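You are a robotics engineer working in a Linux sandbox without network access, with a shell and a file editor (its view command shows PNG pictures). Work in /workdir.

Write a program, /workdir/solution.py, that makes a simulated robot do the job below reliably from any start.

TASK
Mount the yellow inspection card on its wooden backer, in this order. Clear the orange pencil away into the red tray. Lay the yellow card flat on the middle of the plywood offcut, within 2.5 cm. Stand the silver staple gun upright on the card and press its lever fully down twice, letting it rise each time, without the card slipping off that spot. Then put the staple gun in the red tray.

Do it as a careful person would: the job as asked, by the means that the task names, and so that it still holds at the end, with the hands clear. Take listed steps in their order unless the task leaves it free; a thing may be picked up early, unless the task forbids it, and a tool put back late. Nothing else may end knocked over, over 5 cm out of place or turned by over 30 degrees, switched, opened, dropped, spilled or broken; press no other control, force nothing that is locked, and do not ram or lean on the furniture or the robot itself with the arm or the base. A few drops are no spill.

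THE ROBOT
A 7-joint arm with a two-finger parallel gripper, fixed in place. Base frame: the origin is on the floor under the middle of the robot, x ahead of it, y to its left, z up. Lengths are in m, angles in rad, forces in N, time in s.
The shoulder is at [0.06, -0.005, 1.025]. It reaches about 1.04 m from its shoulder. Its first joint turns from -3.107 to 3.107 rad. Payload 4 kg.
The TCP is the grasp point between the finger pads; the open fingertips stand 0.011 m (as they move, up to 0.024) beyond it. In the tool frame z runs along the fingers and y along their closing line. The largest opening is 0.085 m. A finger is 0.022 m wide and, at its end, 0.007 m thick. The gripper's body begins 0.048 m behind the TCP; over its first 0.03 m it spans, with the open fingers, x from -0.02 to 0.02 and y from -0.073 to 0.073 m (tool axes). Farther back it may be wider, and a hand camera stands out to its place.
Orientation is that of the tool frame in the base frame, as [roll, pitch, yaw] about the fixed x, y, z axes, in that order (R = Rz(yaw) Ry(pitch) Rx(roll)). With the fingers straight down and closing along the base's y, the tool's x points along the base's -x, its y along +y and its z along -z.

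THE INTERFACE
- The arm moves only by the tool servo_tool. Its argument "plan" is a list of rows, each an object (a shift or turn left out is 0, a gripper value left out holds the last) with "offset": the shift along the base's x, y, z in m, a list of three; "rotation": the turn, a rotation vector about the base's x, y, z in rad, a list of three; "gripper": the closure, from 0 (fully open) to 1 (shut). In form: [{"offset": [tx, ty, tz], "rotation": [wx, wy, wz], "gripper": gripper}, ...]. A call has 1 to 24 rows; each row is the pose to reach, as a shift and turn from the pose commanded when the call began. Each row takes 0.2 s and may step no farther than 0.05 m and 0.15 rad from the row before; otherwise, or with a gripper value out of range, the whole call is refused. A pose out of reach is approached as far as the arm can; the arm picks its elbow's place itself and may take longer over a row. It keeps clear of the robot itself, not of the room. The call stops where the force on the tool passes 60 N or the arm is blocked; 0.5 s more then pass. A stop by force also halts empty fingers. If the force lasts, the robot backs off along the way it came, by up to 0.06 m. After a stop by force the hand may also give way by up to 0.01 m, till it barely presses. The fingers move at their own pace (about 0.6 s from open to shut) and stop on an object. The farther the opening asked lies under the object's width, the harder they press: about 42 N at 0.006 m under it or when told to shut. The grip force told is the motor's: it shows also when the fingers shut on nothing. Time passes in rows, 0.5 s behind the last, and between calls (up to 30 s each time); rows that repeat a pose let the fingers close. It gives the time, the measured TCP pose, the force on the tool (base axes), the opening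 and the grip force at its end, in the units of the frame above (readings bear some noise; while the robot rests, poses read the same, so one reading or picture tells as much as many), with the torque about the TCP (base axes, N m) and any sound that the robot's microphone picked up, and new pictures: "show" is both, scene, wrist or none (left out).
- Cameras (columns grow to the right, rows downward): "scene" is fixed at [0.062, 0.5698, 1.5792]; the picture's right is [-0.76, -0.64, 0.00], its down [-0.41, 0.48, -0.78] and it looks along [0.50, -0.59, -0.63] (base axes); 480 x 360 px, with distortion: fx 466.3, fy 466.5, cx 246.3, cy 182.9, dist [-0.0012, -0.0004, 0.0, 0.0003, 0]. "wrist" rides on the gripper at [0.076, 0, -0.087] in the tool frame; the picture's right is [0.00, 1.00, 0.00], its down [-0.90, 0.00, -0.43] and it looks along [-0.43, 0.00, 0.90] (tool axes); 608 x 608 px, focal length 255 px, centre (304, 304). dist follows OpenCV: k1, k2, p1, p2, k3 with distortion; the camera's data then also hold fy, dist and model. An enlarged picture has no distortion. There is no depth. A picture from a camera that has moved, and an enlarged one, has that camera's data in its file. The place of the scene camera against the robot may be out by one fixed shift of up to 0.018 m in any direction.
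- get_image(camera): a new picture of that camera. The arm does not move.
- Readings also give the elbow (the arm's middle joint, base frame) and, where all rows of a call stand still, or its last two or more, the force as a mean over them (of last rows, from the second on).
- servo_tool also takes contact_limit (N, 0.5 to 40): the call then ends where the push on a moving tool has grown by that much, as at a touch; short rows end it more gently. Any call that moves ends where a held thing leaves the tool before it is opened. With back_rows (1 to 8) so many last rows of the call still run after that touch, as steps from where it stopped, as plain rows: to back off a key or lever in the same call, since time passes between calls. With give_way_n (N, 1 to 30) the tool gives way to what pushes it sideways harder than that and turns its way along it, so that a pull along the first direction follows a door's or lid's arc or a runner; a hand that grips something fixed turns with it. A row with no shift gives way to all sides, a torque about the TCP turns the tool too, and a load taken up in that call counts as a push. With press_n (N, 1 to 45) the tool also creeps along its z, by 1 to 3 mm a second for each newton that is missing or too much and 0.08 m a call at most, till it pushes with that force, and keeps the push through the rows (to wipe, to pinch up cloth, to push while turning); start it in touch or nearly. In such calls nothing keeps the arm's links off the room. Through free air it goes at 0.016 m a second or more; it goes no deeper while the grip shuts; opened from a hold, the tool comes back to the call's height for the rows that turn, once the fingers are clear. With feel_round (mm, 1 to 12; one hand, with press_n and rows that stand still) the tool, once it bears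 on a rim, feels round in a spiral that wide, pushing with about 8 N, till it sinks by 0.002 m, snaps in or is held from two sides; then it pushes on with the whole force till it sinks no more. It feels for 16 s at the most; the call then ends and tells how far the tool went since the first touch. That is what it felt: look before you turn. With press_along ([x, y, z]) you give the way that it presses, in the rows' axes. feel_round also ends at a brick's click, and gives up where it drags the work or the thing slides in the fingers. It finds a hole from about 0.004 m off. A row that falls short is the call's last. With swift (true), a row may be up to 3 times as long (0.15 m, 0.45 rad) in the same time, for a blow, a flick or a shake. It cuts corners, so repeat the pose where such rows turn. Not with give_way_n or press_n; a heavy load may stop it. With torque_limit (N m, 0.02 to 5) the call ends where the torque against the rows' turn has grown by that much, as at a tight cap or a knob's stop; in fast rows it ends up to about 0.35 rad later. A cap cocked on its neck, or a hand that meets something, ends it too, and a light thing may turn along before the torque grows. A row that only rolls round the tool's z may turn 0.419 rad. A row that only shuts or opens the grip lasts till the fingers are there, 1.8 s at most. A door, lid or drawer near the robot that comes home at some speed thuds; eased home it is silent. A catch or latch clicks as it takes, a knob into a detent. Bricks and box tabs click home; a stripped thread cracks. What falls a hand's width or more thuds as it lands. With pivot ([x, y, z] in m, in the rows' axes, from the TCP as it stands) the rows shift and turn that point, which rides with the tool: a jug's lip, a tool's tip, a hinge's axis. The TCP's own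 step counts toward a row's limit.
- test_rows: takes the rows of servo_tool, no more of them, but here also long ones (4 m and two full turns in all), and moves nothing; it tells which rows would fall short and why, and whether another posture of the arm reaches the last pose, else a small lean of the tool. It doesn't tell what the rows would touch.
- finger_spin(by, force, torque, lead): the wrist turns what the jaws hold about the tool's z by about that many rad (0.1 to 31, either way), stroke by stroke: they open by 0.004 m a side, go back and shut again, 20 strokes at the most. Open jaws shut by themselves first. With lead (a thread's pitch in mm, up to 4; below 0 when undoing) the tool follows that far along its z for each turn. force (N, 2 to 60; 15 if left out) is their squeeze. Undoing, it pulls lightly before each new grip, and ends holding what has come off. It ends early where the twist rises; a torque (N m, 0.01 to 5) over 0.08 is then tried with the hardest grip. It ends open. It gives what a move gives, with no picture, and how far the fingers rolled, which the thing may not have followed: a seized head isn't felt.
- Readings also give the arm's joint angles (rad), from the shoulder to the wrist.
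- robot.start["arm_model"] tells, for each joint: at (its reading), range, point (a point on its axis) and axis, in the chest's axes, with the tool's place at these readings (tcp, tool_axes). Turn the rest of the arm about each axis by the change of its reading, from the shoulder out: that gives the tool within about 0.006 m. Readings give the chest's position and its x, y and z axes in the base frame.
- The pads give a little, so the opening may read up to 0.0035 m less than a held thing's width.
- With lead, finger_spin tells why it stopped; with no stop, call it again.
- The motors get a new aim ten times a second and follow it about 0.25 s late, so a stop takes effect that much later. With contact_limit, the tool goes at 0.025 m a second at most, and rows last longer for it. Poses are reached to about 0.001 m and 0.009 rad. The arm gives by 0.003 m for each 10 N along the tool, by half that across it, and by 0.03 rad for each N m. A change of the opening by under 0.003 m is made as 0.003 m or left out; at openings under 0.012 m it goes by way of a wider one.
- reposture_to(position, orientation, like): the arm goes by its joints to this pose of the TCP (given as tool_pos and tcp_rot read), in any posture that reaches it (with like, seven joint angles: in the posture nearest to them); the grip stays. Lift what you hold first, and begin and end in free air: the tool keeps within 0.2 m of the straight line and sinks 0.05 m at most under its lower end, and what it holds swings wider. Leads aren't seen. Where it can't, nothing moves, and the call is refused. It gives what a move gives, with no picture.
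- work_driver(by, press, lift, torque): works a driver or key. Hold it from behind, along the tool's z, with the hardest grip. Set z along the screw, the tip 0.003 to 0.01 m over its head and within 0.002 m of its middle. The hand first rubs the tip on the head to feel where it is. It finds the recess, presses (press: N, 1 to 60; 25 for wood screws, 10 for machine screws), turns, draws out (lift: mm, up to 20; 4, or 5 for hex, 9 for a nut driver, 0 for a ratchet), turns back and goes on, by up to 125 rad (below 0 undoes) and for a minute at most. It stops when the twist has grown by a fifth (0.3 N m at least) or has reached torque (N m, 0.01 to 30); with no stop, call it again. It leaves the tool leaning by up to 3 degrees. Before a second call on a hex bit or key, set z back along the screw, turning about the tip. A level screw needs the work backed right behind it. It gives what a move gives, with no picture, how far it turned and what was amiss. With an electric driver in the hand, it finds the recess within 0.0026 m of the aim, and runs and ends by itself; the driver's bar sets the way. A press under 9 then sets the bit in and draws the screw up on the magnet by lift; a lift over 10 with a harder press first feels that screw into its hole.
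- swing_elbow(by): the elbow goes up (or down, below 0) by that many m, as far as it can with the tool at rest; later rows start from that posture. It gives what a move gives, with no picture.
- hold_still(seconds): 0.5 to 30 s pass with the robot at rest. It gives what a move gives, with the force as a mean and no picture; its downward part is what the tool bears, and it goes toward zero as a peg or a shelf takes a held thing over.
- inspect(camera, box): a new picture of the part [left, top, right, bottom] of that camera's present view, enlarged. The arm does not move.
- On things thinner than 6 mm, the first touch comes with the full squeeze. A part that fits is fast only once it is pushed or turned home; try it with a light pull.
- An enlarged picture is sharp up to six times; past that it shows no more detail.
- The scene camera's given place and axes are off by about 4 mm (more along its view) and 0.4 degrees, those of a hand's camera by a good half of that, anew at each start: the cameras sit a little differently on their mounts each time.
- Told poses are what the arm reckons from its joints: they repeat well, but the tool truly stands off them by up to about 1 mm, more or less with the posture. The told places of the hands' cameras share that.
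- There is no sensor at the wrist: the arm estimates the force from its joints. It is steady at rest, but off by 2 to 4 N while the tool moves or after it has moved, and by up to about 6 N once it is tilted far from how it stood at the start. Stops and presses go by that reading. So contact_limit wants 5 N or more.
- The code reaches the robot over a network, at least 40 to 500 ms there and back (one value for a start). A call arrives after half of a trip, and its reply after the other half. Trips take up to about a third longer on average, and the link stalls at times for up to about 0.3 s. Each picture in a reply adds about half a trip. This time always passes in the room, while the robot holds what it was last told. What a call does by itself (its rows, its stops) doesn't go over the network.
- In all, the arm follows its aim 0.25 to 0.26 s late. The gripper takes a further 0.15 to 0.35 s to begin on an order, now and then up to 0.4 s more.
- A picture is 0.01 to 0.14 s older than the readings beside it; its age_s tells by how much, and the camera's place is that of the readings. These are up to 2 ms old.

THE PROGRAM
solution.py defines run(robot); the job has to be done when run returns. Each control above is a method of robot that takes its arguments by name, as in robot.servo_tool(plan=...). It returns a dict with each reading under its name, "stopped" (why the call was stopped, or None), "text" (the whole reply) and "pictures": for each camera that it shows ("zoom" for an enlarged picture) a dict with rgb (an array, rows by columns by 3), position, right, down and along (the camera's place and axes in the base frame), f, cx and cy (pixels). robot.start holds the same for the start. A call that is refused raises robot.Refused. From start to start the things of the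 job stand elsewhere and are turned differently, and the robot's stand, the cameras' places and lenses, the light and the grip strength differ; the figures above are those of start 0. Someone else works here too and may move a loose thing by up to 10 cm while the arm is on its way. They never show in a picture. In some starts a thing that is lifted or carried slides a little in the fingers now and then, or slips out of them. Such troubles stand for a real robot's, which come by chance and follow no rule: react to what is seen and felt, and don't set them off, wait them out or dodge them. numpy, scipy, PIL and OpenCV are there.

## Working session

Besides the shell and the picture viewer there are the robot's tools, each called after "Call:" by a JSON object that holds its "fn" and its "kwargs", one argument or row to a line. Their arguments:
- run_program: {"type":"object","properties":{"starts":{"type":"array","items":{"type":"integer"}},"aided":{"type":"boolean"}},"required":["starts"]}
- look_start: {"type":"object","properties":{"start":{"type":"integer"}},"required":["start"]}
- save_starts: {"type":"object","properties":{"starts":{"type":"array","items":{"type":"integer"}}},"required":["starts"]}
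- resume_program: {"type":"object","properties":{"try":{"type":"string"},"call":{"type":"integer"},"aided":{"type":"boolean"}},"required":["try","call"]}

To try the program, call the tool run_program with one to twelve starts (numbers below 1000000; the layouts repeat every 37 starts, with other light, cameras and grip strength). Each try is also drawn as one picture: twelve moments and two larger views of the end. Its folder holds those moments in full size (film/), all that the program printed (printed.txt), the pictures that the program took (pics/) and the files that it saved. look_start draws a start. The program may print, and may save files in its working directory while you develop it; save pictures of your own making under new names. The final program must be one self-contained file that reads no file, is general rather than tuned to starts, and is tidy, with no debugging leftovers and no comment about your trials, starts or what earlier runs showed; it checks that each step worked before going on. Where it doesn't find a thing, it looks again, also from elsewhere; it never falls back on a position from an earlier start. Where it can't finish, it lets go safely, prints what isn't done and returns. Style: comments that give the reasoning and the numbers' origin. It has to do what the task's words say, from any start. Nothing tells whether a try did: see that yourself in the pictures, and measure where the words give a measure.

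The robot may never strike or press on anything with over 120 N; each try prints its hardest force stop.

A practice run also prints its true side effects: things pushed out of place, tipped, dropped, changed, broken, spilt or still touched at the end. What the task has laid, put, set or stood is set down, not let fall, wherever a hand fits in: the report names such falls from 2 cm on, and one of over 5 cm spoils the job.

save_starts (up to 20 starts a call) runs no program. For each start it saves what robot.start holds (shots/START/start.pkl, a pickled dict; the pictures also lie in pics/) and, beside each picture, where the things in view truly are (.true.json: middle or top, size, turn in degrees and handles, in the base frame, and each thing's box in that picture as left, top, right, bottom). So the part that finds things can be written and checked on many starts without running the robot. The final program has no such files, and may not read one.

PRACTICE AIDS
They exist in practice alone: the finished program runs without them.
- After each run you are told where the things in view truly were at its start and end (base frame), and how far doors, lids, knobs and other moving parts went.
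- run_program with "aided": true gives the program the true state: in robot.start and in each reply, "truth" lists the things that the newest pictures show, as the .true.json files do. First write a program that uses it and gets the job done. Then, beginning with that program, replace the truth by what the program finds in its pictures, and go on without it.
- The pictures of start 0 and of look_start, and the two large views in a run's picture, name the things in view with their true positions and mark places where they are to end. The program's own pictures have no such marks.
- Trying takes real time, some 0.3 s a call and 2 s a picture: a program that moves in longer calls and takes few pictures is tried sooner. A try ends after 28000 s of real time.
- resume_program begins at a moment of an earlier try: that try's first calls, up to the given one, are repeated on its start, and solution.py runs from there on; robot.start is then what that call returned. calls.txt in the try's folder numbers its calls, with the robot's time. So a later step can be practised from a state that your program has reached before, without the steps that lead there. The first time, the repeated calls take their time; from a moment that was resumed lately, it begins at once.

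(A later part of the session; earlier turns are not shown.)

```bash
cd /workdir && sed -n 1,430p src/e_job.py
```

```text
# ------------------------------------------------------------------ the job

Option = namedtuple("Option", "cost gap poses extra", defaults=[None])

# A thing in the hand: where it was taken, with which pose and opening, and its
# points in the tool's axes.
Held = namedtuple("Held", "name place grip opening load")

# A grip on the card: its Place turned to head away from the held side, half its size
# that way, how far the fingertips reach in, and the tool's pose.
Pinch = namedtuple("Pinch", "facing half depth grip")

# Something to do: the part of the job that it serves, the things that it hangs on,
# the action, and how often it may be tried.
Step = namedtuple("Step", "part things action tries")

PARTS = ["putting the pencil in the tray", "laying the card on the plywood",
         "standing the staple gun on the card", "pressing its lever twice",
         "putting the staple gun in the tray"]


class Setback(Exception):
    """One attempt went wrong; the step looks again and starts over."""


class NoRoom(Setback):
    """No safe plan was found; nothing has moved."""


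# What the jaws may read when shut on each thing: 14, 3 and 33 to 42 mm, with room to spare.
GRIP_WIDTHS = {"pencil": (0.006, 0.02), "card": (0.0015, 0.006), "gun": (0.02, 0.05)}
LEAST_GAP = -0.012    # the outlines of hand and clutter err on the large side by this much


def ranked(options, what):
    """The usable options, the cheapest first."""
    usable = [option for option in options if option.gap > LEAST_GAP]
    if not usable:
        raise NoRoom(f"no room to {what}")
    return sorted(usable, key=lambda option: option.cost)


def carried(pose, old, new):
    """The tool pose that has a thing at new, if this pose holds it at old."""
    return Pose(new.to_base(old.to_local(pose.p)), about(UP, new.yaw - old.yaw) @ pose.R)


def in_hand(pose, points):
    return (points - pose.p) @ pose.R


def with_load(opening, load):
    return np.vstack([hand_balls(opening), np.c_[load, np.zeros(len(load))]])


class Job:
    """The steps of the job. A plan_... method lists ways to do a step and moves nothing."""

    def __init__(self, robot):
        self.arm = Arm(robot)
        self.room = Room()
        self.planner = Planner(self.arm, self.room)
        self.eyes = Eyes(robot, self.room, self.arm.shoulder)
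        self.things = self.room.things    # all but the one in the hand
        self.held = None
        self.located = None, set()        # the last close look: the arm's pose and what it showed
        self.gun_home = None
        self.presses = 0
        self.part = 0                     # which of the PARTS is being worked on

    # -------------------------------------------------------------- moving and looking

    def go(self, poses, step=0.025):
        if not self.arm.follow(poses, step):
            raise Setback(f"the arm was stopped ({self.arm.stopped})")

    def creep(self, poses, step=0.005):
        """Go where nothing should be in the way, but stop at the first touch."""
        for pose in poses:
            if self.arm.feel(pose, step):
                raise Setback(f"the hand met something ({self.arm.stopped})")

    def reach(self, options, skip=()):
        """Go to the first pose of the best option that a free route leads to."""
        arm = self.arm
        load = self.held.load if self.held else None
        blocked = []
        for option in options:
            goal = option.poses[0]
            if np.linalg.norm(goal.p - arm.pose.p) < 0.001 and arm.pose.angle_to(goal) < 0.01:
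                return option
            posture = arm.posture(goal)
            if len(blocked) < 5 and all(np.abs(posture - q).max() > 0.4 for q in blocked):
                rating, poses = self.planner.route(goal, arm.opening, load, skip)
                if rating.gap > LEAST_GAP:
                    leg = 4 if self.held else len(poses)    # the hold is checked every 8 cm
                    for first in range(0, len(poses), leg):
                        self.go(poses[first:first + leg])
                        self.check_hold()
                    return option
                blocked.append(posture)
        raise NoRoom("no free way")

    def travel(self, goal, skip=()):
        self.reach([Option(0, 0, [goal])], skip)

    def open_jaws(self):
        """Open jaws hide the least of the picture."""
        if not self.held and self.arm.opening < OPEN - 0.003:
            self.arm.grip(OPEN)

    def look(self, *names):
        """Those of these things that are seen from here."""
        self.open_jaws()
        return self.eyes.look(*names, held=self.load_points() if self.held else None)

    def hover_over(self, name, plan):
        """Go to the first pose of an option of plan(place), and see that the thing is there."""
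        for _ in range(4):
            before = self.things[name]
            self.reach(plan(before))
            if not self.look(name):
                self.locate(name)
            elif before.matches(self.things[name]):
                return self.reach(plan(self.things[name]))
        raise Setback(f"the {name} does not stay put")

    def viewpoints(self, target, rays):
        """Free poses that put the camera at one of target + rays, the earlier the better.

        The fingers point about at the target, which then shows well above them.
        """
        balls, gauge = hand_balls(OPEN), self.room.gauge()
        outward = self.arm.bearing(target)
        options = []
        for rank, ray in enumerate(rays):
            tip = np.cross(UP, ray)
            aim = about(tip / (np.linalg.norm(tip) + 1e-9), np.arctan2(np.linalg.norm(tip), ray[2]))
            for side in np.arange(12) * np.pi / 6:
                R = aim @ about(UP, outward + side) @ downward(0, -0.1)
                pose = Pose(target + ray - R @ CAMERA, R)
                cost, gap = self.planner.rate([pose], balls, gauge)
                cost += 2 * self.planner.effort(pose) + 0.08 * rank
                options.append(Option(cost, gap, [pose]))
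        return ranked(options, "look")

    def locate(self, name, *others):
        """Look at a thing from close above, and search for it if it is not there.

        The other things are measured too, as far as that picture shows them.
        """
        for _ in range(3):
            if self.located[0] is self.arm.pose and name in self.located[1]:
                return
            before = self.things[name]
            # From here it fills a third of the picture's width, and the fingers clear it.
            distance = {"tray": 0.40, "gun": 0.36}.get(name, 0.30)
            inward = -heading(self.arm.bearing(before.point))
            rays = [scale * distance * (np.cos(slant) * UP + np.sin(slant) * inward)
                    for slant in (0.0, 0.3, 0.6) for scale in (1, 0.85, 1.2)]
            self.reach(self.viewpoints(before.point, rays))
            found = self.look(name, *others)
            if name not in found:
                self.survey()
            elif flat_distance(before, self.things[name]) < 0.05:
                self.located = self.arm.pose, found
                return
        raise GiveUp(f"the {name} cannot be found")

    def look_round(self, name):
        """Pictures from new sides show more of the air round a thing to be empty."""
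        target = self.things[name].point + 0.1 * UP
        for azimuth in self.planner.random.uniform(0, 2 * np.pi) + np.arange(5) * 0.4 * np.pi:
            rays = [distance * (np.cos(slant) * UP + np.sin(slant) * heading(azimuth))
                    for slant in (0.6, 0.35) for distance in (0.35, 0.42, 0.28)]
            with suppress(NoRoom):
                self.reach(self.viewpoints(target, rays))
                self.look()

    def survey(self):
        """Search the whole bench for all the things and for whatever else stands on it.

        The first pictures are taken as high and as near the robot as the hand starts,
        which is safe before anything is known.
        """
        arm, room = self.arm, self.room
        self.open_jaws()
        for azimuths, lean in (((-0.6, 0.0, 0.6), -0.5), ((-0.9, -0.3, 0.3, 0.9), -0.65)):
            views = []
            for azimuth in sorted(azimuths, reverse=bool(arm.pose.p[1] > 0)):
                pose = Pose(arm.shoulder + 0.37 * heading(azimuth) + 0.25 * UP,
                            downward(azimuth, lean))
                if room.edge is None:
                    arm.reposture(pose)
                else:
                    self.travel(pose)
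                views.append(self.eyes.snap())
            missing = self.eyes.search(views)
            if not missing:
                break
        if room.edge is None or len(self.things) < len(SIZES):
            raise GiveUp(f"the {' and the '.join(missing)} cannot be found")
        # Pictures from the front and from high above show how far the other things reach.
        # The camera's places count from the bench's front edge, free end and top.
        inward = -np.sign(room.end)
        target = room.edge.to_base([-0.25, room.end + 0.43 * inward, 0.05])
        for out, along, height in ((0.03, 0.36, 0.36), (0.0, 0.47, 0.48), (-0.08, 0.32, 0.48),
                                   (-0.34, 0.28, 0.48)):
            cameras = room.edge.to_base([[out, room.end + (along - nearer) * inward, height - lower]
                                         for nearer, lower in grid([0, 0.04, 0.08], [0, 0.04])])
            with suppress(NoRoom):
                self.reach(self.viewpoints(target, cameras - target))
                self.look()

    # -------------------------------------------------------------- holding things

    def take(self, name, points):
        """Shut the jaws on a thing that has these points."""
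        arm = self.arm
        arm.grip(0.0)
        if not GRIP_WIDTHS[name][0] < arm.opening < GRIP_WIDTHS[name][1]:
            raise Setback(f"the jaws shut to {arm.opening * 1000:.0f} mm, which is not the {name}")
        place = self.things.pop(name)
        load = in_hand(arm.pose, place.to_base(points))
        self.held = Held(name, place, arm.pose, arm.opening, load)

    def load_points(self):
        return self.arm.pose.p + self.held.load @ self.arm.pose.R.T

    def holding(self):
        return self.held is not None and self.arm.opening > GRIP_WIDTHS[self.held.name][0]

    def check_hold(self):
        """Whatever was taken has to be in the fingers still, the gun by its frame.

        The jaws read over 33 mm on the gun's frame, and about 32 mm on its lever.
        """
        held = self.held
        if held and not self.holding():
            raise Setback(f"the {held.name} slipped out of the fingers")
        if held and held.name == "gun" and self.arm.opening < min(held.opening - 0.0005, 0.0328):
            raise Setback("the gun slid down in the fingers")

    def let_go(self, opening):
        """Open the jaws; what they held is now expected under them."""
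        if self.held:
            name, old, grip = self.held[:3]
            now = self.arm.pose
            turn = Rotation.from_matrix(now.R @ grip.R.T).as_rotvec()[2]
            x, y, _ = point = now.p + about(UP, turn) @ (old.point - grip.p)
            self.things[name] = Place(x, y, self.eyes.level_under(name, point), old.yaw + turn)
            self.held = None
        self.arm.grip(opening)

    def carry(self, plan, target):
        """Take the load to the first pose of an option of plan(), and look at the target again."""
        for _ in range(3):
            before = self.things[target]
            self.check_hold()
            self.reach(plan())
            self.look(target)
            if before.matches(self.things[target]):
                break
        return self.reach(plan())

    def put_back(self):
        """Return what is held to where it was taken, or else set it down right here."""
        arm, held = self.arm, self.held
        sag = 0.05 if held.name == "gun" else 0.0    # it hangs this much lower by its lever
        self.held = held._replace(opening=arm.opening, load=held.load - sag * UP @ arm.pose.R)
        with suppress(Setback):
            self.go([arm.pose.raised(sag)], 0.01)
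            self.travel(held.grip.raised(sag + 0.025), ("tray's inside",))
        arm.servo([[0, 0, 0]])
        if self.holding():
            lowest = self.load_points()[:, 2].min() + sag
            arm.feel(arm.pose.raised(self.room.top - lowest - 0.01), 0.003)

    def back_off(self):
        """After a setback: set down what is held, let go, and draw the fingers clear."""
        arm = self.arm
        arm.servo([[0, 0, 0]])
        if self.holding():
            self.put_back()
        self.let_go(min(OPEN, arm.opening + 0.03))
        if self.room.edge is not None and arm.pose.p[2] < self.room.top + 0.19:
            here, back = arm.pose, arm.pose.moved(-0.05 * arm.pose.R[:, 2])
            balls = hand_balls(arm.opening)
            gauge = self.room.gauge(("bench", "card", "tray's inside"))
            ways = [[here, back, back.raised(0.05)], [here, here.raised(0.1)], [here, back]]
            rating, way = min(((self.planner.rate(way, balls, gauge), way) for way in ways),
                              key=lambda rated: rated[0].cost)
            if rating.gap > min(LEAST_GAP, self.planner.rate([here], balls, gauge).gap - 0.004):
                arm.follow(way, 0.015)

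    def plan_set_down(self, level, load, rise):
        """Poses above and at a spot. A load that must tilt to get there touches sooner."""
        down = self.arm.reaching(level)
        sooner = (load @ level.R[2]).min() - (load @ down.R[2]).min()
        return [self.arm.reaching(down.raised(sooner + rise)), down.raised(sooner)], sooner

    def set_down(self, pose):
        """Lower what is held till it is felt to rest.

        It may have slid down in the fingers, or turn in them when one end touches.
        """
        self.creep([pose.raised(0.02)])
        if not self.arm.feel(pose.raised(-0.03)):
            raise Setback("nothing was felt underneath")
        self.check_hold()

    # -------------------------------------------------------------- the pencil

    def in_tray(self, name):
        """Whether the thing rests on the tray's floor, both ends inside its rim."""
        place, half = self.things[name], SIZES[name][0] / 2
        ends = place.to_base([[-half, 0, 0], [half, 0, 0]])
        return self.room.over("tray", ends) and place.z < self.room.top + 0.01

    def plan_pencil_grip(self, pencil):
        """Across the pencil, near its middle. The hand leans if the tray is far away."""
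        gauge = self.room.gauge(("pencil", "plywood", "card", "bench"))
        options = []
        for lean, turn in grid([0, 0.3, 0.55], [0, np.pi]):
            for way in (1, -1) if lean else (1,):
                R = about(heading(pencil.yaw + np.pi / 2), way * lean) @ downward(pencil.yaw + turn)
                grip = Pose(pencil.point - lowest_tip(R, 0.045), R)
                poses = [self.arm.reaching(grip.raised(0.11)), grip]
                cost, gap = self.planner.rate(poses, hand_balls(0.045), gauge)
                with suppress(NoRoom):
                    cost += self.plan_pencil_drop(grip, pencil)[0].cost
                    options.append(Option(cost + self.planner.effort(poses[0]) + lean, gap, poses))
        return ranked(options, "move the pencil")

    def plan_pencil_drop(self, grip, pencil):
        """Along one long wall of the tray, which leaves the middle to the gun."""
        tray = self.things["tray"]
        gauge = self.room.gauge(("pencil", "bench", "tray's inside"))
        load = in_hand(grip, pencil.to_base(outline(PENCIL)))
        options = []
        # The tray's floor leaves the pencil 16 mm at either end, the hand 38 mm to either side.
        spots = grid([0, -0.008, 0.008], [-0.038, 0.038, -0.03, 0.03], [0, np.pi])
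        for along, across, turn in spots:
            spot = tray.shifted(along, across, TRAY_FLOOR[2], turn)
            poses, sooner = self.plan_set_down(carried(grip, pencil, spot), load, TRAY[2] + 0.025)
            cost, gap = self.planner.rate(poses, with_load(0.022, load), gauge)
            nearer = flat_distance(tray, self.arm.shoulder) - flat_distance(spot, self.arm.shoulder)
            cost += self.planner.effort(poses[1]) + 10 * (0.04 - abs(across)) + 50 * sooner
            cost += 12 * nearer    # the side nearer the robot is kept for the gun
            options.append(Option(cost, gap, poses))
        return ranked(options, "put the pencil in the tray")

    def move_pencil(self):
        """Pick the pencil up and lay it in the tray."""
        arm = self.arm
        hover, grip = self.hover_over("pencil", self.plan_pencil_grip).poses
        # The fingertips find what the pencil lies on, then leave room for the
        # 2.5 mm that they stretch while shutting.
        arm.follow([hover], opening=0.045)
        self.creep([grip.raised(0.025)])
        if not arm.feel(grip.raised(-0.025)):
            raise Setback("nothing was felt under the pencil")
        ground = arm.pose.p + lowest_tip(grip.R, 0.045)
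        self.things["pencil"] = self.things["pencil"]._replace(z=ground[2] + 0.001)
        arm.servo([0.0035 * UP])
        self.take("pencil", outline(PENCIL))
        self.eyes.felt("pencil", ground)
        pencil, grip = self.held.place, self.held.grip
        self.go([grip.raised(0.025)], 0.01)
        hover, down = self.carry(lambda: self.plan_pencil_drop(grip, pencil), "tray").poses
        self.set_down(down)
        arm.servo([0.001 * UP])
        self.let_go(0.022)
        self.go([hover])

    # -------------------------------------------------------------- the card

    EDGE_MARGIN = 0.017     # the card's middle stays this far behind the edge, so it can't tip
    LEAST_SUPPORT = 0.012   # half a finger's width; the fingertips press this far from any border
    PRESS_POINTS = grid([0, -0.03, 0.03, -0.058, 0.058], [0, -0.015, 0.015, -0.038, 0.038],
                        [CARD[2]])

    def card_offset(self):
        return flat_distance(self.things["card"], self.things["plywood"])

    def backing(self, points):
        return self.room.inside("plywood", points)

    def card_on_plywood(self):
        """Whether enough of the card lies or leans on the plywood to be drawn over it."""
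        points = self.things["card"].to_base(self.PRESS_POINTS)
        return self.backing(points).max() > self.LEAST_SUPPORT

    def plan_card_grip(self, card):
        """Level fingers round the middle of a side that stands out over the bench's edge.

        The arm only reaches there with the hand at a slant to the edge.
        """
        room = self.room
        gauge = room.gauge(("card", "bench"))
        options = []
        for quarter in range(4):
            facing, half = card.shifted(turn=quarter * np.pi / 2), CARD[quarter % 2] / 2
            middle = facing.to_base([-half, 0, CARD[2] / 2])
            for slant in np.radians([0, 15, 30, 38, 45, 52, 58, -15, -30, -38, -45, -52, -58]):
                direction = room.edge.yaw + np.pi + slant
                skew = abs(wrapped(direction - facing.yaw))
                if skew > np.radians(60):
                    continue
                # The 22 mm wide tips stop 5 mm short of the bench, and the card stays
                # out of the knuckles, which are 48 mm back and 25 mm to either side.
                free = -room.inside_edge(middle) - 0.005 - 0.011 * abs(np.sin(slant))
                depth = min(free / np.cos(slant), 0.025, 0.048 - 0.025 * np.tan(skew))
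                if depth < 0.01:
                    continue
                ahead = heading(direction)
                for roll in (-1, 1):
                    # 2 mm high: better to lift the card than to bend it over the edge.
                    grip = Pose(middle + (depth - fingertip(0)) * ahead + 0.002 * UP,
                                sideways(direction, roll))
                    before = grip.moved(-0.035 * ahead + 0.035 * heading(room.edge.yaw))
                    poses = [before.raised(0.05), before, grip.moved(-0.035 * ahead), grip]
                    cost, gap = self.planner.rate(poses, hand_balls(0.03, fingers=False), gauge)
                    cost += 40 * max(0.022 - depth, 0) + 0.3 * skew
                    # The drawers' outline has nothing to spare, so 2 mm must stay free.
                    pinch = Pinch(facing, half, depth, grip)
                    options.append(Option(cost, gap + LEAST_GAP - 0.002, poses, pinch))
        return ranked(options, "take the card")

    def plan_card_spot(self, card):
```

```bash
cd /workdir && sed -n 430,830p src/e_job.py
```

```text
    def plan_card_spot(self, card):
        """Where on the edge the card can be slid to and best be taken from."""
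        room = self.room
        gauge = room.gauge(("card", "bench"))
        out = (room.inside_edge(card.point) - self.EDGE_MARGIN) * heading(room.edge.yaw)
        options = []
        for shift in (0, -0.02, 0.02, -0.05, 0.05, -0.09, 0.09, -0.14, 0.14):
            slide = out + shift * heading(room.edge.yaw + np.pi / 2)
            spot = Place(*(card.point + slide)[:2], room.top, card.yaw)
            swept = spot.to_base(outline(CARD)) - np.linspace(0, 0.8, 6)[:, None, None] * slide
            try:
                cost = self.plan_card_grip(spot)[0].cost + self.plan_drag(card, spot)[0].cost
            except NoRoom:
                continue
            tight = np.maximum(0.012 - gauge(swept + 0.004 * UP), 0)
            cost += 4 * abs(shift) + 60 * tight.max() + 600 * tight.mean()
            options.append(Option(cost, 0, [], spot))
        return ranked(options, "slide the card to the edge")[0].extra

    def plan_drag(self, card, goal):
        """Shut fingertips on the card, on a part that stays supported, and the way to go.

        If no part is supported all the way, a part of the way will do for now.
        """
        gauge = self.room.gauge(("card", "plywood", "bench"))
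        support = self.backing if goal.z > self.room.top + PLYWOOD[2] / 2 else self.room.inside_edge
        drags = []
        for point in card._replace(z=goal.z).to_base(self.PRESS_POINTS):
            for share in (1, 0.7, 0.4):
                slide = share * (goal.point - card.point) * [1, 1, 0]
                least = support(np.array([point, point + slide])).min()
                if least > self.LEAST_SUPPORT:
                    cost = 3 * (flat_distance(point, card) + 1 - share) + 20 * max(0.025 - least, 0)
                    drags.append((cost, point, slide))
                    break
        options = []
        for drag_cost, point, slide in sorted(drags, key=lambda drag: drag[0])[:15]:
            # Far out, the hand only reaches down if its wrist leans back towards the robot.
            outward = self.arm.bearing(point)
            for side, lean in grid(np.arange(4) * np.pi / 2, [0, 0.3, 0.55]):
                R = about(heading(outward - np.pi / 2), lean) @ downward(outward + side)
                press = Pose(point - lowest_tip(R, 0), R)
                end = press.moved(slide)
                poses = [press.raised(0.09), press, end, end.raised(0.09)]
                cost, gap = self.planner.rate(poses, hand_balls(0), gauge)
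                cost += drag_cost + self.planner.effort(press) + lean
                options.append(Option(cost, gap, poses))
        return ranked(options, "slide the card")

    def drag_card(self, goal_for):
        """Press on the card and slide it to goal_for(card)."""
        arm, self.presses = self.arm, 0
        hover, press, end, above = self.hover_over(
            "card", lambda card: self.plan_drag(card, goal_for(card))).poses
        arm.follow([hover], opening=0.0)
        self.creep([press.raised(0.025)])
        # A card that leans on the plywood lies up to 18 mm higher than a flat one.
        if not arm.feel(press.raised(-0.01)) or arm.pose.p[2] > press.p[2] + 0.02:
            raise Setback("the fingers did not come down on the card")
        tip, card = arm.pose.p + lowest_tip(arm.pose.R, 0), self.things["card"]
        # Had the card been moved at the last moment, the slide could push it off the bench.
        if not self.card_on_plywood():
            self.eyes.look("card", held=tip[None])
            if not card.matches(self.things["card"]):
                raise Setback("the card was moved")
        self.eyes.felt("card", tip - CARD[2] * UP)
        # The rubber tips grip better than wood does, so 6 N on the card is enough.
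        press_down = dict(press_n=6, press_along=[0, 0, -1])
        arm.servo(np.zeros((3, 3)), **press_down)
        slide = (end.p - arm.pose.p) * [1, 1, 0]
        count = int(np.clip(np.linalg.norm(slide) / 0.005, 1, 21))
        arm.servo([slide * min(i / count, 1) for i in range(1, count + 3)], **press_down)
        card = self.things["card"]
        self.things["card"] = Place(*(card.point + (arm.pose.p - press.p) * [1, 1, 0]), card.yaw)
        arm.servo([0.004 * i * UP for i in range(1, 6)])
        self.go([above])

    def plan_card_lay(self, pinch):
        """Rest the card's far side on the plywood, lower its near side, slip out from under it.

        The knuckles keep the hand from coming down level, so the card is hinged on its
        far side. Once the jaws are open its near side rides on the lower pad, which at
        48 degrees is steep enough to slide out from under it rather than drag it along.
        """
        plywood = self.things["plywood"]
        gauge = self.room.gauge(("card", "plywood"))
        jaws, low = 0.03, -np.sign(pinch.grip.R[2, 1])
        balls = hand_balls(jaws, fingers=False)
        contact = np.array([0, low * jaws / 2, fingertip(jaws) - pinch.depth])
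        tip = grid([-0.011, 0.011], [low * (jaws / 2 + 0.007)], [fingertip(jaws)])
        options = []
        for turn, tilt in np.radians(grid(np.arange(0, 360, 7.5), [22, 28, 35, 43, 52])):
            # The middle of the hinge stays 20 mm inside the plywood, or the card would roll.
            across = pinch.half * np.sin(turn)
            shift = np.sign(across) * np.clip(abs(across) - 0.02, 0, abs(across) / 2)
            flat = plywood.shifted(0, -shift, PLYWOOD[2], turn)
            level = carried(pinch.grip.raised(-0.002), pinch.facing, flat)
            hinge, axis = flat.to_base([pinch.half, 0, 0]), heading(flat.yaw + np.pi / 2)
            R = about(axis, tilt)
            touch = Pose(hinge + 0.001 * UP + R @ (level.p - hinge), R @ level.R)
            joint_travel = np.abs(self.arm.posture(touch) - self.arm.posture(pinch.grip))
            if joint_travel[4] > 1.6:    # the wrist would have to flip over on the way
                continue
            steep = about(axis, max(np.radians(48), tilt + 0.15)) @ level.R
            height = 0.002 + ((contact - tip) @ steep.T)[:, 2].max()
            span = np.sqrt(4 * pinch.half ** 2 - height ** 2)
            side = flat.to_base([pinch.half - span, 0, height])
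            lowered = Pose(side - steep @ contact, steep)
            out = lowered.moved(-0.035 * heading(flat.yaw))
            poses = [touch.raised(0.025), touch, lowered, out, out.raised(0.05)]
            cost, gap = self.planner.rate(poses, balls, gauge)
            skew = abs(wrapped(turn + (pinch.half < CARD[0] / 2) * np.pi / 2, np.pi))
            cost += 1.5 * skew + 2 * tilt + 0.3 * joint_travel.max()
            options.append(Option(cost, gap, poses, flat))
        return ranked(options, "lay the card")

    def plan_card_carry(self, card):
        """The grips at the edge, rated also by how well they let the card be laid."""
        options = []
        for option in self.plan_card_grip(card)[:8]:
            with suppress(NoRoom):
                lay = self.plan_card_lay(option.extra)[0]
                options.append(option._replace(cost=option.cost + lay.cost))
        return ranked(options, "carry the card")

    def card_at_edge(self):
        """Whether the card stands out far enough, at a spot where the hand gets at it."""
        card = self.things["card"]
        return (abs(self.room.inside_edge(card.point) - self.EDGE_MARGIN) < 0.006
                and flat_distance(card, self.plan_card_spot(card)) < 0.025)

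    def slide_card_to_edge(self):
        self.drag_card(self.plan_card_spot)

    def centre_card(self):
        self.drag_card(lambda card: self.things["plywood"].shifted(up=PLYWOOD[2]))

    def move_card(self):
        """Take the card by its faces where it stands out, and lay it on the plywood."""
        arm = self.arm
        _, _, poses, pinch = self.reach(self.plan_card_carry(self.things["card"]))
        arm.grip(0.03)
        self.go(poses[1:3])
        self.creep([pinch.grip], 0.004)
        self.go([pinch.grip])
        self.take("card", outline(CARD) + 0.002 * UP)
        self.go([pinch.grip.raised(0.03)], 0.01)
        _, _, poses, flat = self.reach(self.plan_card_lay(pinch))
        self.go([poses[1]], 0.006)
        card = self.held.place
        self.let_go(0.03)
        self.things["card"] = flat.shifted(turn=card.yaw - pinch.facing.yaw)
        self.go([poses[2]], 0.004)
        self.go([poses[3]], 0.005)
        self.go([poses[4]])

    # -------------------------------------------------------------- the staple gun

    GUN_SETBACK = 0.018   # the gun stands this far back, which brings its nose onto the card

    # The hand's lean towards the nose, and the camera's side: 0 is the nose's. The lever
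    # rises towards the tail, so a hand that leans that way must keep its camera off it.
    GUN_GRIPS = np.vstack([grid([0.0, 0.1, 0.25, 0.4, 0.55], [0, np.pi]),
                           grid([-0.12, -0.25, -0.35], [0])])

    @staticmethod
    def gun_grip(gun, lean, side):
        """On the frame's top bar, astride the lever, with the palm 5 mm or more above it."""
        R = about(heading(gun.yaw + np.pi / 2), lean) @ downward(gun.yaw + side)
        return Pose(gun.to_base([0.01, 0, 0.075 + 0.032 * max(-lean, 0)]) - 0.013 * R[:, 2], R)

    def gun_entries(self, gun, lean, side):
        """Ways in to a grip: from above, or from the nose, to which the lever slopes down."""
        grip, nose = self.gun_grip(gun, lean, side), heading(gun.yaw)
        return [[grip.raised(0.095), grip],
                [grip.moved(0.045 * nose + 0.085 * UP), grip],
                [grip.moved(0.10 * nose + 0.07 * UP), grip.moved(0.03 * nose + 0.005 * UP), grip]]

    def plan_gun_entry(self, gun, lean, side):
        """The best way in to a grip. The reach may tilt the hand by 0.2 rad at the most."""
        gauge = self.room.gauge(("gun", "bench", "card", "plywood", "tray's inside"))
        options = []
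        for i, poses in enumerate(self.gun_entries(gun, lean, side)):
            poses = [self.arm.reaching(pose) for pose in poses]
            cost, gap = self.planner.rate(poses, hand_balls(0.07), gauge)
            tilt = poses[-1].angle_to(self.gun_grip(gun, lean, side))
            options.append(Option(cost + 0.1 * i + 10 * tilt, gap if tilt < 0.21 else -1, poses))
        return min(options, key=lambda option: option.cost)

    def spots_on_card(self):
        """Along the plywood, either way round, so that the whole sole is backed."""
        card, plywood = self.things["card"], self.things["plywood"]
        for turn in (0, np.pi):
            middle = Place(card.x, card.y, plywood.z + PLYWOOD[2] + CARD[2], plywood.yaw + turn)
            yield 0.0, middle.shifted(-self.GUN_SETBACK)

    def spots_in_tray(self):
        """Upright along the tray, beside the pencil."""
        tray = self.things["tray"]
        pencil = self.things["pencil"].to_base(outline(PENCIL, 0.02))
        spots = grid([0, -0.012, 0.012], np.linspace(-0.04, 0.04, 9), [0, np.pi])
        for along, across, turn in spots:
            spot = tray.shifted(along, across, TRAY_FLOOR[2], turn)
            gap = np.abs(spot.to_local(pencil)[:, 1]).min() - 0.025    # from the 50 mm wide foot
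            yield 100 * max(0.018 - gap, 0) + 12 * abs(along) + 4 * abs(across), spot

    def spots_aside(self):
        """Round the place that the gun came from."""
        for along, across in grid([0, -0.04, 0.04], [0, -0.04, 0.04]):
            spot = self.gun_home.shifted(along, across)._replace(z=self.room.top)
            gap = self.room.gauge(("gun", "bench"))(spot.to_base(GUN_POINTS) + 0.005 * UP).min()
            yield np.hypot(along, across) + 200 * max(0.02 - gap, 0), spot

    def plan_gun_drop(self, lean, side, spots, rise):
        """With this grip: down from rise above each of the best spots(), and out again."""
        gauge = self.room.gauge(("gun", "bench", "card", "plywood", "pencil", "tray's inside"))
        options = []
        for cost, spot in sorted(spots(), key=lambda item: item[0])[:24]:
            leave = self.plan_gun_entry(spot, lean, side)
            level = self.gun_grip(spot, lean, side)
            load = in_hand(level, spot.to_base(GUN_POINTS))
            poses, _ = self.plan_set_down(level, load, rise)
            lower = self.planner.rate(poses, with_load(0.035, load), gauge)
            options.append(Option(cost + leave.cost + lower.cost, min(leave.gap, lower.gap),
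                                  poses + leave.poses[-2::-1], spot))
        return options

    def plan_gun_grip(self, gun, spots, rise):
        """The grip that suits both where the gun stands and where it has to go."""
        options = []
        for lean, side in self.GUN_GRIPS:
            take = self.plan_gun_entry(gun, lean, side)
            for drop in self.plan_gun_drop(lean, side, spots, rise):
                turn = np.abs(self.arm.posture(take.poses[-1]) - self.arm.posture(drop.poses[1]))[6]
                cost = take.cost + drop.cost + 0.25 * turn + self.planner.effort(take.poses[0])
                cost += 0.5 * abs(lean - 0.2) + 1.5 * max(-lean, 0)
                options.append(Option(cost, min(take.gap, drop.gap), take.poses, (lean, side)))
        return ranked(options, "move the staple gun")

    def move_gun(self, target, spots, rise):
        """Take the gun to one of spots(), which depend on the place of the thing target."""
        option = self.hover_over("gun", lambda gun: self.plan_gun_grip(gun, spots, rise))
        self.gun_home = self.gun_home or self.things["gun"]
        self.arm.follow(option.poses[:1], opening=0.07)
        self.creep(option.poses[1:])
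        self.take("gun", GUN_POINTS)
        self.go([self.held.grip.raised(0.02)], 0.006)

        def drops():
            options = [drop._replace(cost=drop.cost + 5 * self.planner.effort(drop.poses[0]))
                       for drop in self.plan_gun_drop(*option.extra, spots, rise)]
            return ranked(options, "set the gun down")
        poses = self.carry(drops, target).poses
        self.set_down(poses[1])
        self.let_go(0.07)
        self.go(poses[2:], 0.015)

    def stand_gun_on_card(self):
        self.move_gun("card", self.spots_on_card, 0.025)

    def stand_gun_aside(self):
        self.move_gun("card", self.spots_aside, 0.025)

    def put_gun_away(self):
        self.move_gun("tray", self.spots_in_tray, TRAY[2] + 0.015)

    def gun_on_card(self):
        """Whether the gun stands on the card's middle, so that the plywood backs the push."""
        gun, card, plywood = (self.things[name] for name in ("gun", "card", "plywood"))
        along, across, _ = gun.to_local(card.point)
        return (abs(along - self.GUN_SETBACK) < 0.014 and abs(across) < 0.015
                and abs(wrapped(gun.yaw - plywood.yaw, np.pi)) < 0.2)

    def plan_press(self, gun):
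        """Shut fingertips on the lever, 35 mm behind the gun's middle.

        Farther back the push would fall behind the card and lift the nose.
        """
        gauge = self.room.gauge(("gun",))
        top = np.interp(-0.035 - 0.011, *np.transpose([LEVER_REAR, LEVER_FRONT]))
        options = []
        for side in (0, np.pi):
            touch = Pose(gun.to_base([-0.035, 0, top + fingertip(0)]), downward(gun.yaw + side))
            poses = [touch.raised(0.04), touch, touch.raised(-0.035)]
            cost, gap = self.planner.rate(poses, hand_balls(0), gauge)
            options.append(Option(cost + self.planner.effort(touch) + 0.1 * side, gap, poses))
        return ranked(options, "press the lever")

    def press_lever(self):
        """Push the lever to its stop and let it up again."""
        arm = self.arm
        hover, touch, _ = self.hover_over("gun", self.plan_press).poses
        gun = self.things["gun"]
        arm.follow([hover], opening=0.0)
        self.go([touch.raised(0.012)])
        if not arm.feel(touch.raised(-0.012), springy=True):
            raise Setback("the lever is not up where it was seen")
        first = arm.pose.p[2]
        # The fingers follow the lever's arc, 4 mm backwards over its 33 mm stroke.
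        # The arm gives way under the load, so it takes more than 33 mm of rows.
        stroke = -UP - 0.07 * heading(gun.yaw)
        arm.servo([0.005 * i * stroke for i in range(1, 7)])
        # It fires at about 30 N. It is at its stop once more push brings no more way.
        for _ in range(12):
            height, push = arm.pose.p[2], arm.force[2]
            arm.servo([0.002 * stroke, 0.004 * stroke])
            at_stop = height - arm.pose.p[2] < 0.0007 and arm.force[2] > push + 2
            if at_stop or arm.stopped or arm.force[2] > 48:
                break
        depth = first - arm.pose.p[2]
        arm.servo([0.003 * i * -stroke for i in range(1, 21)])    # eased up, lest it snap back
        self.go([hover])
        if not at_stop or depth < 0.028:
            raise Setback("the lever did not reach its stop")
        self.presses += 1

    # -------------------------------------------------------------- the order of it

    def next_step(self):
        """The first thing left to do, by all that was seen so far; None at the end."""
        if not self.in_tray("pencil"):
            return Step(0, ("tray", "pencil"), self.move_pencil, 6)
        # The task allows 25 mm and the camera errs by up to 6 mm. A card is laid to
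        # within 10 mm, which leaves it 9 mm to shift under the gun.
        gun_there = self.room.over("plywood", self.things["gun"].point)
        if self.card_offset() > (0.019 if gun_there or self.presses else 0.010):
            if gun_there:
                return Step(1, ("card", "gun"), self.stand_gun_aside, 3)
            if self.card_on_plywood():
                return Step(1, ("plywood", "card"), self.centre_card, 8)
            if not self.card_at_edge():
                return Step(1, ("card",), self.slide_card_to_edge, 12)
            return Step(1, ("plywood", "card"), self.move_card, 6)
        if self.presses < 2:
            if not self.gun_on_card():
                return Step(2, ("card", "gun"), self.stand_gun_on_card, 6)
            return Step(3, ("gun",), self.press_lever, 8)
        if not self.in_tray("gun"):
            return Step(4, ("tray", "gun"), self.put_gun_away, 6)
        return None

    def review(self, names):
        """Look at each of these things, and at what it lies on or what lies on it."""
        partners = {"tray": ["pencil"], "card": ["plywood"], "plywood": ["card"], "gun": ["card"]}
        for name in names:
            near = [other for other in partners.get(name, [])
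                    if flat_distance(self.things[name], self.things[other]) < 0.1]
            self.locate(name, *near)

    def run(self):
        """Look, act if the step is still due, look at what came of it; and so on.

        An undisturbed job takes about ten rounds; the limits only end a hopeless one.
        """
        tries, unchecked, cramped = Counter(), (), False
        for _ in range(60):
            try:
                if len(self.things) < len(SIZES):
                    self.survey()
                if cramped and unchecked:
                    self.look_round(unchecked[0])
                cramped = False
                self.review(unchecked)
                step, unchecked = self.next_step(), ()
                self.review(step.things if step else ("tray", "gun", "card"))
                if step != self.next_step():
                    continue
                if step is None:
                    return
                self.part, unchecked = step.part, step.things[-1:]
                tries[step] += 1
                if tries[step] > step.tries:
                    break
                step.action()
            except (Setback, self.arm.robot.Refused) as setback:
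                print(f"Setback: {setback}. Looking again.")
                self.back_off()
                cramped = isinstance(setback, NoRoom)
                tries["setbacks"] += 1
                if tries["setbacks"] > 12:
                    break
        raise GiveUp("too many tries went wrong")


def run(robot):
    """Do the job, or else let go safely and tell what is left."""
    job = Job(robot)
    try:
        job.run()
    except (GiveUp, robot.Refused) as reason:
        job.back_off()
        print(f"Stopped, as {reason}. Not done: {'; '.join(PARTS[job.part:])}.")
    else:
        print("Done.")
```

```bash
cd /workdir && cut -c1-220 runs/025_start317/log.txt | head -90; cat dev/data.py; cat /tmp/r256.py
```

```text
reposture True [-0.24  0.02  0.3   1.4  -0.01  1.72 -2.61] -> [-0.54 -0.18  0.05  1.4   0.01  1.42 -0.01]
snap 1 t 8.4 survey () w 0.0852
reposture True [-0.54 -0.18  0.05  1.4   0.01  1.42 -0.01] -> [-0.   -0.18  0.    1.4  -0.    1.42  0.  ]
snap 2 t 11.5 survey () w 0.0852
reposture True [-0.   -0.18  0.    1.4  -0.    1.42  0.  ] -> [ 0.58 -0.18 -0.02  1.4  -0.    1.42  0.  ]
snap 3 t 14.6 survey () w 0.0852
   tray ok [ 0.7512 -0.0897  0.8861] 90 share 0.64 n 192 doubt 1.5
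   plywood ok [0.4821 0.0808 0.8861] 158 share 0.91 n 259 doubt 1.1
   card ok [ 0.3622 -0.3828  0.8861] 90 share 0.95 n 208 doubt 1.6 edge 60
   pencil ok [0.4813 0.0808 0.9041] -0 share 0.90 n 299 doubt 1.5
   gun ok [ 0.5304 -0.0889  0.8861] 180 share 0.91 n 334 doubt 0.9
search missing []
route [ 0.3777 -0.2027  1.2219] cost 0.5178 gap 0.0291 n 40 cpu 0.1
elbow off 0.0678 -> 0.0678 tcp moved 0.0002 dt 1.2 [ 0.32 -0.26  0.42  1.52 -0.13  1.49  0.06]
snap 4 t 32.5 survey () w 0.0852
route [ 0.396  -0.2284  1.3156] cost 0.1988 gap 0.0444 n 8 cpu 0.0
snap 5 t 36.7 survey () w 0.0852
route [ 0.4686 -0.105   1.2918] cost 0.245 gap 0.0365 n 8 cpu 0.0
snap 6 t 40.5 survey () w 0.0852
route [ 0.6702 -0.0117  1.1782] cost 0.3485 gap 0.0535 n 16 cpu 0.0
snap 7 t 47.0 locate ('tray',) w 0.0852
   tray ok [ 0.7506 -0.0926  0.8861] 90 share 0.94 n 106 doubt 0.9 moved 3
route [0.5033 0.144  1.1099] cost 0.3375 gap 0.1247 n 12 cpu 0.0
snap 8 t 51.6 locate ('pencil',) w 0.0852
   pencil ok [0.4835 0.0774 0.9041] 0 share 0.94 n 116 doubt 1.3 moved 4
STEP move_pencil t 51.6
route [0.4835 0.0774 1.036 ] cost 0.2017 gap 0.0962 n 16 cpu 0.0
snap 9 t 58.3 _w/move_pencil/hover_over ('pencil',) w 0.0852
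   pencil ok [0.4843 0.0812 0.9041] 0 share 0.95 n 117 doubt 1.1 moved 4
route [0.4843 0.0812 1.036 ] cost 0.1033 gap 0.0971 n 4 cpu 0.0
t 73.8 [0.4841 0.0813 0.9197] F [ 0.   0.5 -0.5] w 0.0451 stopped in row 6: the force on the tool changed by as much as was aske []
t 75.4 [0.4842 0.0813 0.9197] F [ 0.5 -0.5 -1.5] w 0.0451 stopped in row 3: the force on the tool changed by as much as was aske []
felt pencil z 0.8977 top 0.8807
route [ 0.7803 -0.0926  0.9963] cost 0.8092 gap 0.0244 n 24 cpu 0.1
elbow off 0.0677 -> 0.0567 tcp moved 0.0005 dt 1.4 [-0.04  0.67 -0.4   1.09  0.34  1.34  0.61]
elbow off 0.0643 -> 0.038 tcp moved 0.0005 dt 1.4 [-0.04  0.7  -0.26  1.03  0.25  1.28  1.06]
snap 10 t 93.3 _w/move_pencil/carry ('tray',) w 0.0139
   tray ok [ 0.7483 -0.0888  0.8807] 90 share 0.79 n 22 doubt 1.4 moved 4
route [ 0.778  -0.0888  0.9959] cost 0.4529 gap 0.0269 n 4 cpu 0.1
t 105.7 [ 0.7783 -0.0886  0.9096] F [ 2.4 -0.9  0.7] w 0.0139 stopped in row 3: the force on the tool changed by as much as was aske []
t 107.4 [ 0.778  -0.0884  0.9092] F [ 2.4 -0.3  0.2] w 0.0139 stopped in row 4: the force on the tool changed by as much as was aske []
set down dz -0.0017 w 0.0139
route [ 0.7167 -0.1145  1.0456] cost 0.1827 gap 0.0284 n 12 cpu 0.0
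snap 11 t 118.5 locate ('pencil',) w 0.0852
   pencil ok [ 0.7816 -0.0896  0.8847] 90 share 0.91 n 112 doubt 1.4 moved 4
route [ 0.296  -0.3925  1.0866] cost 0.7752 gap 0.0284 n 33 cpu 0.1
snap 12 t 129.1 locate ('card',) w 0.0852
   card ok [ 0.3628 -0.3824  0.8807] 90 share 0.95 n 107 doubt 0.8 moved 1 edge 61
STEP slide_card_to_edge t 129.1
route [ 0.3778 -0.3824  0.9979] cost 0.2214 gap 0.1031 n 8 cpu 0.0
snap 13 t 135.3 slide_card_to_edge/drag_card/hover_over ('card',) w 0.0852
   card ok [ 0.3615 -0.3817  0.8807] 90 share 0.95 n 107 doubt 0.8 moved 1 edge 63
route [ 0.3765 -0.3817  0.9979] cost 0.1079 gap 0.1031 n 4 cpu 0.0
reposture True [-0.91  0.52 -0.08  1.37  0.07  1.3   1.5 ] -> [-0.88  0.48 -0.    1.38  0.    1.28  1.57]
t 144.9 [ 0.3767 -0.3821  0.9759] F [ 0.3  2.6 -1.7] w 0.0 stopped in row 7: the force on the tool changed by as much as was aske []
t 146.5 [ 0.3766 -0.382   0.9755] F [ 1.1  2.  -2.5] w 0.0 stopped in row 4: the force on the tool changed by as much as was aske []
PRINT Setback: the hand met something (stopped in row 4: the force on the tool changed by as much as was asked; the commanded pose now lies on the row's line, as far along as the tool got). Looking again.
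route [ 0.309  -0.4232  1.0866] cost 0.1798 gap 0.0752 n 4 cpu 0.0
snap 14 t 156.8 locate ('card',) w 0.0852
   card ok [ 0.3619 -0.3821  0.8807] 90 share 0.95 n 107 doubt 0.8 moved 1 edge 63
STEP slide_card_to_edge t 156.8
route [ 0.3769 -0.3821  0.9979] cost 0.2188 gap 0.1031 n 8 cpu 0.0
snap 15 t 162.3 slide_card_to_edge/drag_card/hover_over ('card',) w 0.0852
   card ok [ 0.3616 -0.3817  0.8807] 90 share 0.95 n 107 doubt 0.7 moved 0 edge 63
t 169.1 [ 0.3769 -0.3823  0.9764] F [ 2.2 -0.1 -0.7] w 0.0 stopped in row 7: the force on the tool changed by as much as was aske []
t 170.7 [ 0.3774 -0.3818  0.976 ] F [ 2.2 -0.6 -0.4] w 0.0 stopped in row 4: the force on the tool changed by as much as was aske []
PRINT Setback: the hand met something (stopped in row 4: the force on the tool changed by as much as was asked; the commanded pose now lies on the row's line, as far along as the tool got). Looking again.
route [ 0.3091 -0.4232  1.0866] cost 0.1801 gap 0.0755 n 8 cpu 0.0
snap 16 t 182.0 locate ('card',) w 0.0852
   card ok [ 0.3618 -0.3821  0.8807] 90 share 0.95 n 107 doubt 0.8 moved 0 edge 63
STEP slide_card_to_edge t 182.0
route [ 0.3768 -0.3821  0.9979] cost 0.2187 gap 0.1031 n 8 cpu 0.0
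snap 17 t 188.5 slide_card_to_edge/drag_card/hover_over ('card',) w 0.0852
   card ok [ 0.3618 -0.3817  0.8807] 90 share 0.95 n 107 doubt 0.7 moved 0 edge 63
t 195.8 [ 0.3768 -0.3818  0.9759] F [1.6 0.  0. ] w 0.0 stopped in row 7: the force on the tool changed by as much as was aske []
t 197.4 [ 0.3766 -0.3818  0.9759] F [2.1 0.4 0.2] w 0.0 stopped in row 4: the force on the tool changed by as much as was aske []
PRINT Setback: the hand met something (stopped in row 4: the force on the tool changed by as much as was asked; the commanded pose now lies on the row's line, as far along as the tool got). Looking again.
route [ 0.3092 -0.4232  1.0866] cost 0.1797 gap 0.0779 n 4 cpu 0.0
snap 18 t 207.6 locate ('card',) w 0.0852
   card ok [ 0.3618 -0.382   0.8807] 90 share 0.95 n 107 doubt 0.8 moved 0 edge 61
STEP slide_card_to_edge t 207.6
route [ 0.3768 -0.382   0.9979] cost 0.2186 gap 0.1031 n 8 cpu 0.0
snap 19 t 213.7 slide_card_to_edge/drag_card/hover_over ('card',) w 0.0852
   card ok [ 0.3618 -0.3819  0.8807] 90 share 0.95 n 107 doubt 0.7 moved 0 edge 64
t 220.8 [ 0.3774 -0.3827  0.9757] F [ 4.1 -0.7  0.3] w 0.0 stopped in row 7: the force on the tool changed by as much as was aske []
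t 222.5 [ 0.3769 -0.3828  0.9754] F [ 2.5 -1.   1.1] w 0.0 stopped in row 4: the force on the tool changed by as much as was aske []
PRINT Setback: the hand met something (stopped in row 4: the force on the tool changed by as much as was asked; the commanded pose now lies on the row's line, as far along as the tool got). Looking again.
route [ 0.3093 -0.4234  1.0866] cost 0.1802 gap 0.0757 n 8 cpu 0.0
snap 20 t 233.5 locate ('card',) w 0.0852
   card ok [ 0.3617 -0.3819  0.8807] 90 share 0.95 n 107 doubt 0.8 moved 0 edge 60
import sys,json,pickle,glob,time,numpy as np
exec(''.join(open(f).read() for f in ['src/a_head.py']))
NAMES={'pencil':'carpenter pencil','card':'inspection placard','plywood':'plywood offcut','tray':'punch list tray','gun':'staple gun'}
def true_place(t):
    c=t.get('centre',t.get('top')); z=t['foot_top_z'][0] if 'foot_top_z' in t else c[2]-0.004
    return Place(c[0],c[1],z,np.radians(t['yaw']))
def layout_truth(s):
    T={}
    for c in ['wrist','scene']:
        for t in json.load(open(f'shots/{s%37}/pics/000_{c}.true.json'))['things']: T[t['name']]=t
    return {k:true_place(T[v]) for k,v in NAMES.items()}
def bench_frame(s):
    p=layout_truth(s)['plywood']; yaw=round((p.yaw+np.radians(112))/(np.pi/2))*np.pi/2
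    return Place(*(p.point-about(UP,yaw)@[0.42,-0.019,0.88]),yaw)
def proj(pic,P):
    d=np.asarray(P)-pic['position']; z=d@pic['along']
    return np.c_[pic['cx']+pic['f']*(d@pic['right'])/z,pic['cy']+pic['f']*(d@pic['down'])/z]
def startpics():
    for s in range(37): yield s,pickle.load(open(f'shots/{s}/start.pkl','rb'))['pictures']['wrist'],layout_truth(s)
def runpics(pat='runs/0*_start*'):
    for r in sorted(glob.glob(pat)):
        for f in sorted(glob.glob(r+'/v0*.pkl')):
            d=pickle.load(open(f,'rb'))
            if 'chain' in d: yield int(r.split('start')[1]),f,d

def load_eyes():
    exec(''.join(open(f).read() for f in ['src/b_arm.py','src/c_room.py','src/d_eyes.py']),globals())
def seen_place(k,p):
    return p.shifted(-0.0122) if k=='pencil' else p
def held_points(d):
    if not d.get('held') and d['opening']>0.08: return None
    k=d.get('held') or ('pencil' if d['opening']<0.02 else 'gun')
    if k not in d['truth']: return None
    p,R=d['pose']; t=d['truth'][k]; pl=true_place(t)
    if k=='gun': return pl.to_base(grid([-0.09,0.09],[-0.015,0.015],[0,0.11]))
    return pl.to_base(outline(PENCIL))
def err(k,a,b):
    l=b.to_local(a.point); per=2*np.pi if k=='gun' else np.pi
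    return np.r_[l*1000,np.degrees(wrapped(a.yaw-b.yaw,per))]
SH=np.array([0.06,-0.005,1.025])
def surveys(pat='runs/0*_start*'):
    for r in sorted(glob.glob(pat)):
        ds=[pickle.load(open(f,'rb')) for f in sorted(glob.glob(r+'/v00[1-7].pkl'))]
        ds=[d for d in ds if 'survey' in d.get('chain',())]
        if ds: yield int(r.split('start')[1]),r,ds
def show_hull(room,s):
    corner,cell,field=room.clutter; o=bench_frame(s)
    xs,ys,zs=np.arange(0.25,1.15,0.0025),np.arange(0.45,-0.25,-0.0025),np.arange(0.89,1.25,0.01)
    P=o.to_base(grid(ys,xs,zs)[:,[1,0,2]]); d=ndimage.map_coordinates(field,((P-corner)/cell).T,order=0,cval=1).reshape(len(ys),len(xs),-1)
    h=((d<0.001)*(zs-0.88)).max(-1); im=cv2.applyColorMap((h/0.36*255).astype(np.uint8),cv2.COLORMAP_TURBO); im[h==0]=230
    px=lambda p:np.int32(np.c_[(p[:,0]-0.25)/0.0025,(0.45-p[:,1])/0.0025])
    for k,pl in room.things.items():
        sz=dict(pencil=PENCIL,card=CARD,plywood=PLYWOOD,tray=TRAY,gun=GUN)[k]
        cv2.polylines(im,[cv2.convexHull(px(o.to_local(pl.to_base(outline(sz)))))],True,(0,0,0),1)
    for x,y,a in ((0.748,0.07,80),(0.852,-0.012,110)):
        cv2.polylines(im,[px(Place(x,y,0,np.radians(a)).to_base([[-.062,-.035,0],[.09,-.035,0],[.09,0,0],[.17,0,0],[.09,0,0],[.09,.035,0],[-.062,.035,0]]))],True,(255,0,255),1)
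    cv2.putText(im,str(s),(3,15),0,0.5,(0,0,0),1); im[-1]=0; im[:,-1]=0
    return im
def montage(ims,cols,out='view/a.png'):
    ims=list(ims)
    while len(ims)%cols: ims.append(ims[0]*0)
    cv2.imwrite(out,np.vstack([np.hstack(ims[i:i+cols]) for i in range(0,len(ims),cols)]))
def allpics():
    """(label, start, picture, true places, held)"""
    for s in list(range(37))+list(range(1000,1060)):
        yield f's{s}',s,pickle.load(open(f'shots/{s}/start.pkl','rb'))['pictures']['wrist'],layout_truth(s),None
    for s,f,d in runpics():
        if f.startswith('runs/00[1-6]') or f.startswith('runs/006'): continue
        T=layout_truth(s); T.update({k:true_place(t) for k,t in d['truth'].items()})
        yield f[5:].replace('start',''),s,d['pic'],T,held_points(d)
def draw_fit(v,k,place,reach=0.004,im=None):
    im=np.ascontiguousarray(v.rgb.astype(np.uint8)[...,::-1]) if im is None else im
    pts,n,found,ins=v.edges(k,place,reach); px=v.project(place.to_base(pts))
    for p,q,i in zip(px,found,ins):
        cv2.circle(im,tuple(np.int32(np.round(p))),1,(255,0,0) if i else (255,0,255),-1)
        if np.isfinite(q).all(): cv2.circle(im,tuple(np.int32(np.round(q))),1,(0,255,0),-1)
    return im
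def replay(r,upto):
    """Room and Clutter as they were after snap number upto of a dev run."""
    D=[pickle.load(open(f'{r}/v{i:03d}.pkl','rb')) for i in range(1,upto+2)]
    room=Room()
    def state(d): room.top,room.edge,room.end=d['top'],Place(*d['edge']),d['end']; room.things.clear(); room.things.update({k:Place(*p) for k,p in d['things'].items()})
    state(D[3]); c=Clutter(room,SH)
    for i,d in enumerate(D[:-1]):
        if i>=3: state(D[i+1]); room.things.update({k:Place(*p) for k,p in d['things'].items() if k not in room.things})
        if d['held_points'] is None and d['opening']>0.08: c.see_through(View(d['pic']))
    room.clutter=c.distances(); return room,c,D
exec(open('dev/data.py').read()); load_eyes(); exec(open('src/e_job.py').read())
r='runs/022_start256'
room,c,D=replay(r,22)
class Rb: pass
rb=Rb(); rb.start=pickle.load(open('shots/34/start.pkl','rb'))
job=Job(rb); job.room=job.planner.room=job.eyes.room=room; job.things=room.things
gun=room.things['gun']; print(gun)
for lean, side in grid([-0.25,-0.1,0.0, 0.1, 0.25, 0.4, 0.55], [0, np.pi]):
    take=job.rate_entry(gun,lean,side,("tray's inside",))
    drops=job.plan_gun_drop(lean,side,job.spots_on_card,0.025)
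    print(lean,round(side),'take',round(take.cost,2),round(take.gap,3),np.round(job.arm.posture(take.poses[-1]),2),[(round(d.cost,2),round(d.gap,3)) for d in drops])
montage([show_hull(room,256)],1)
```

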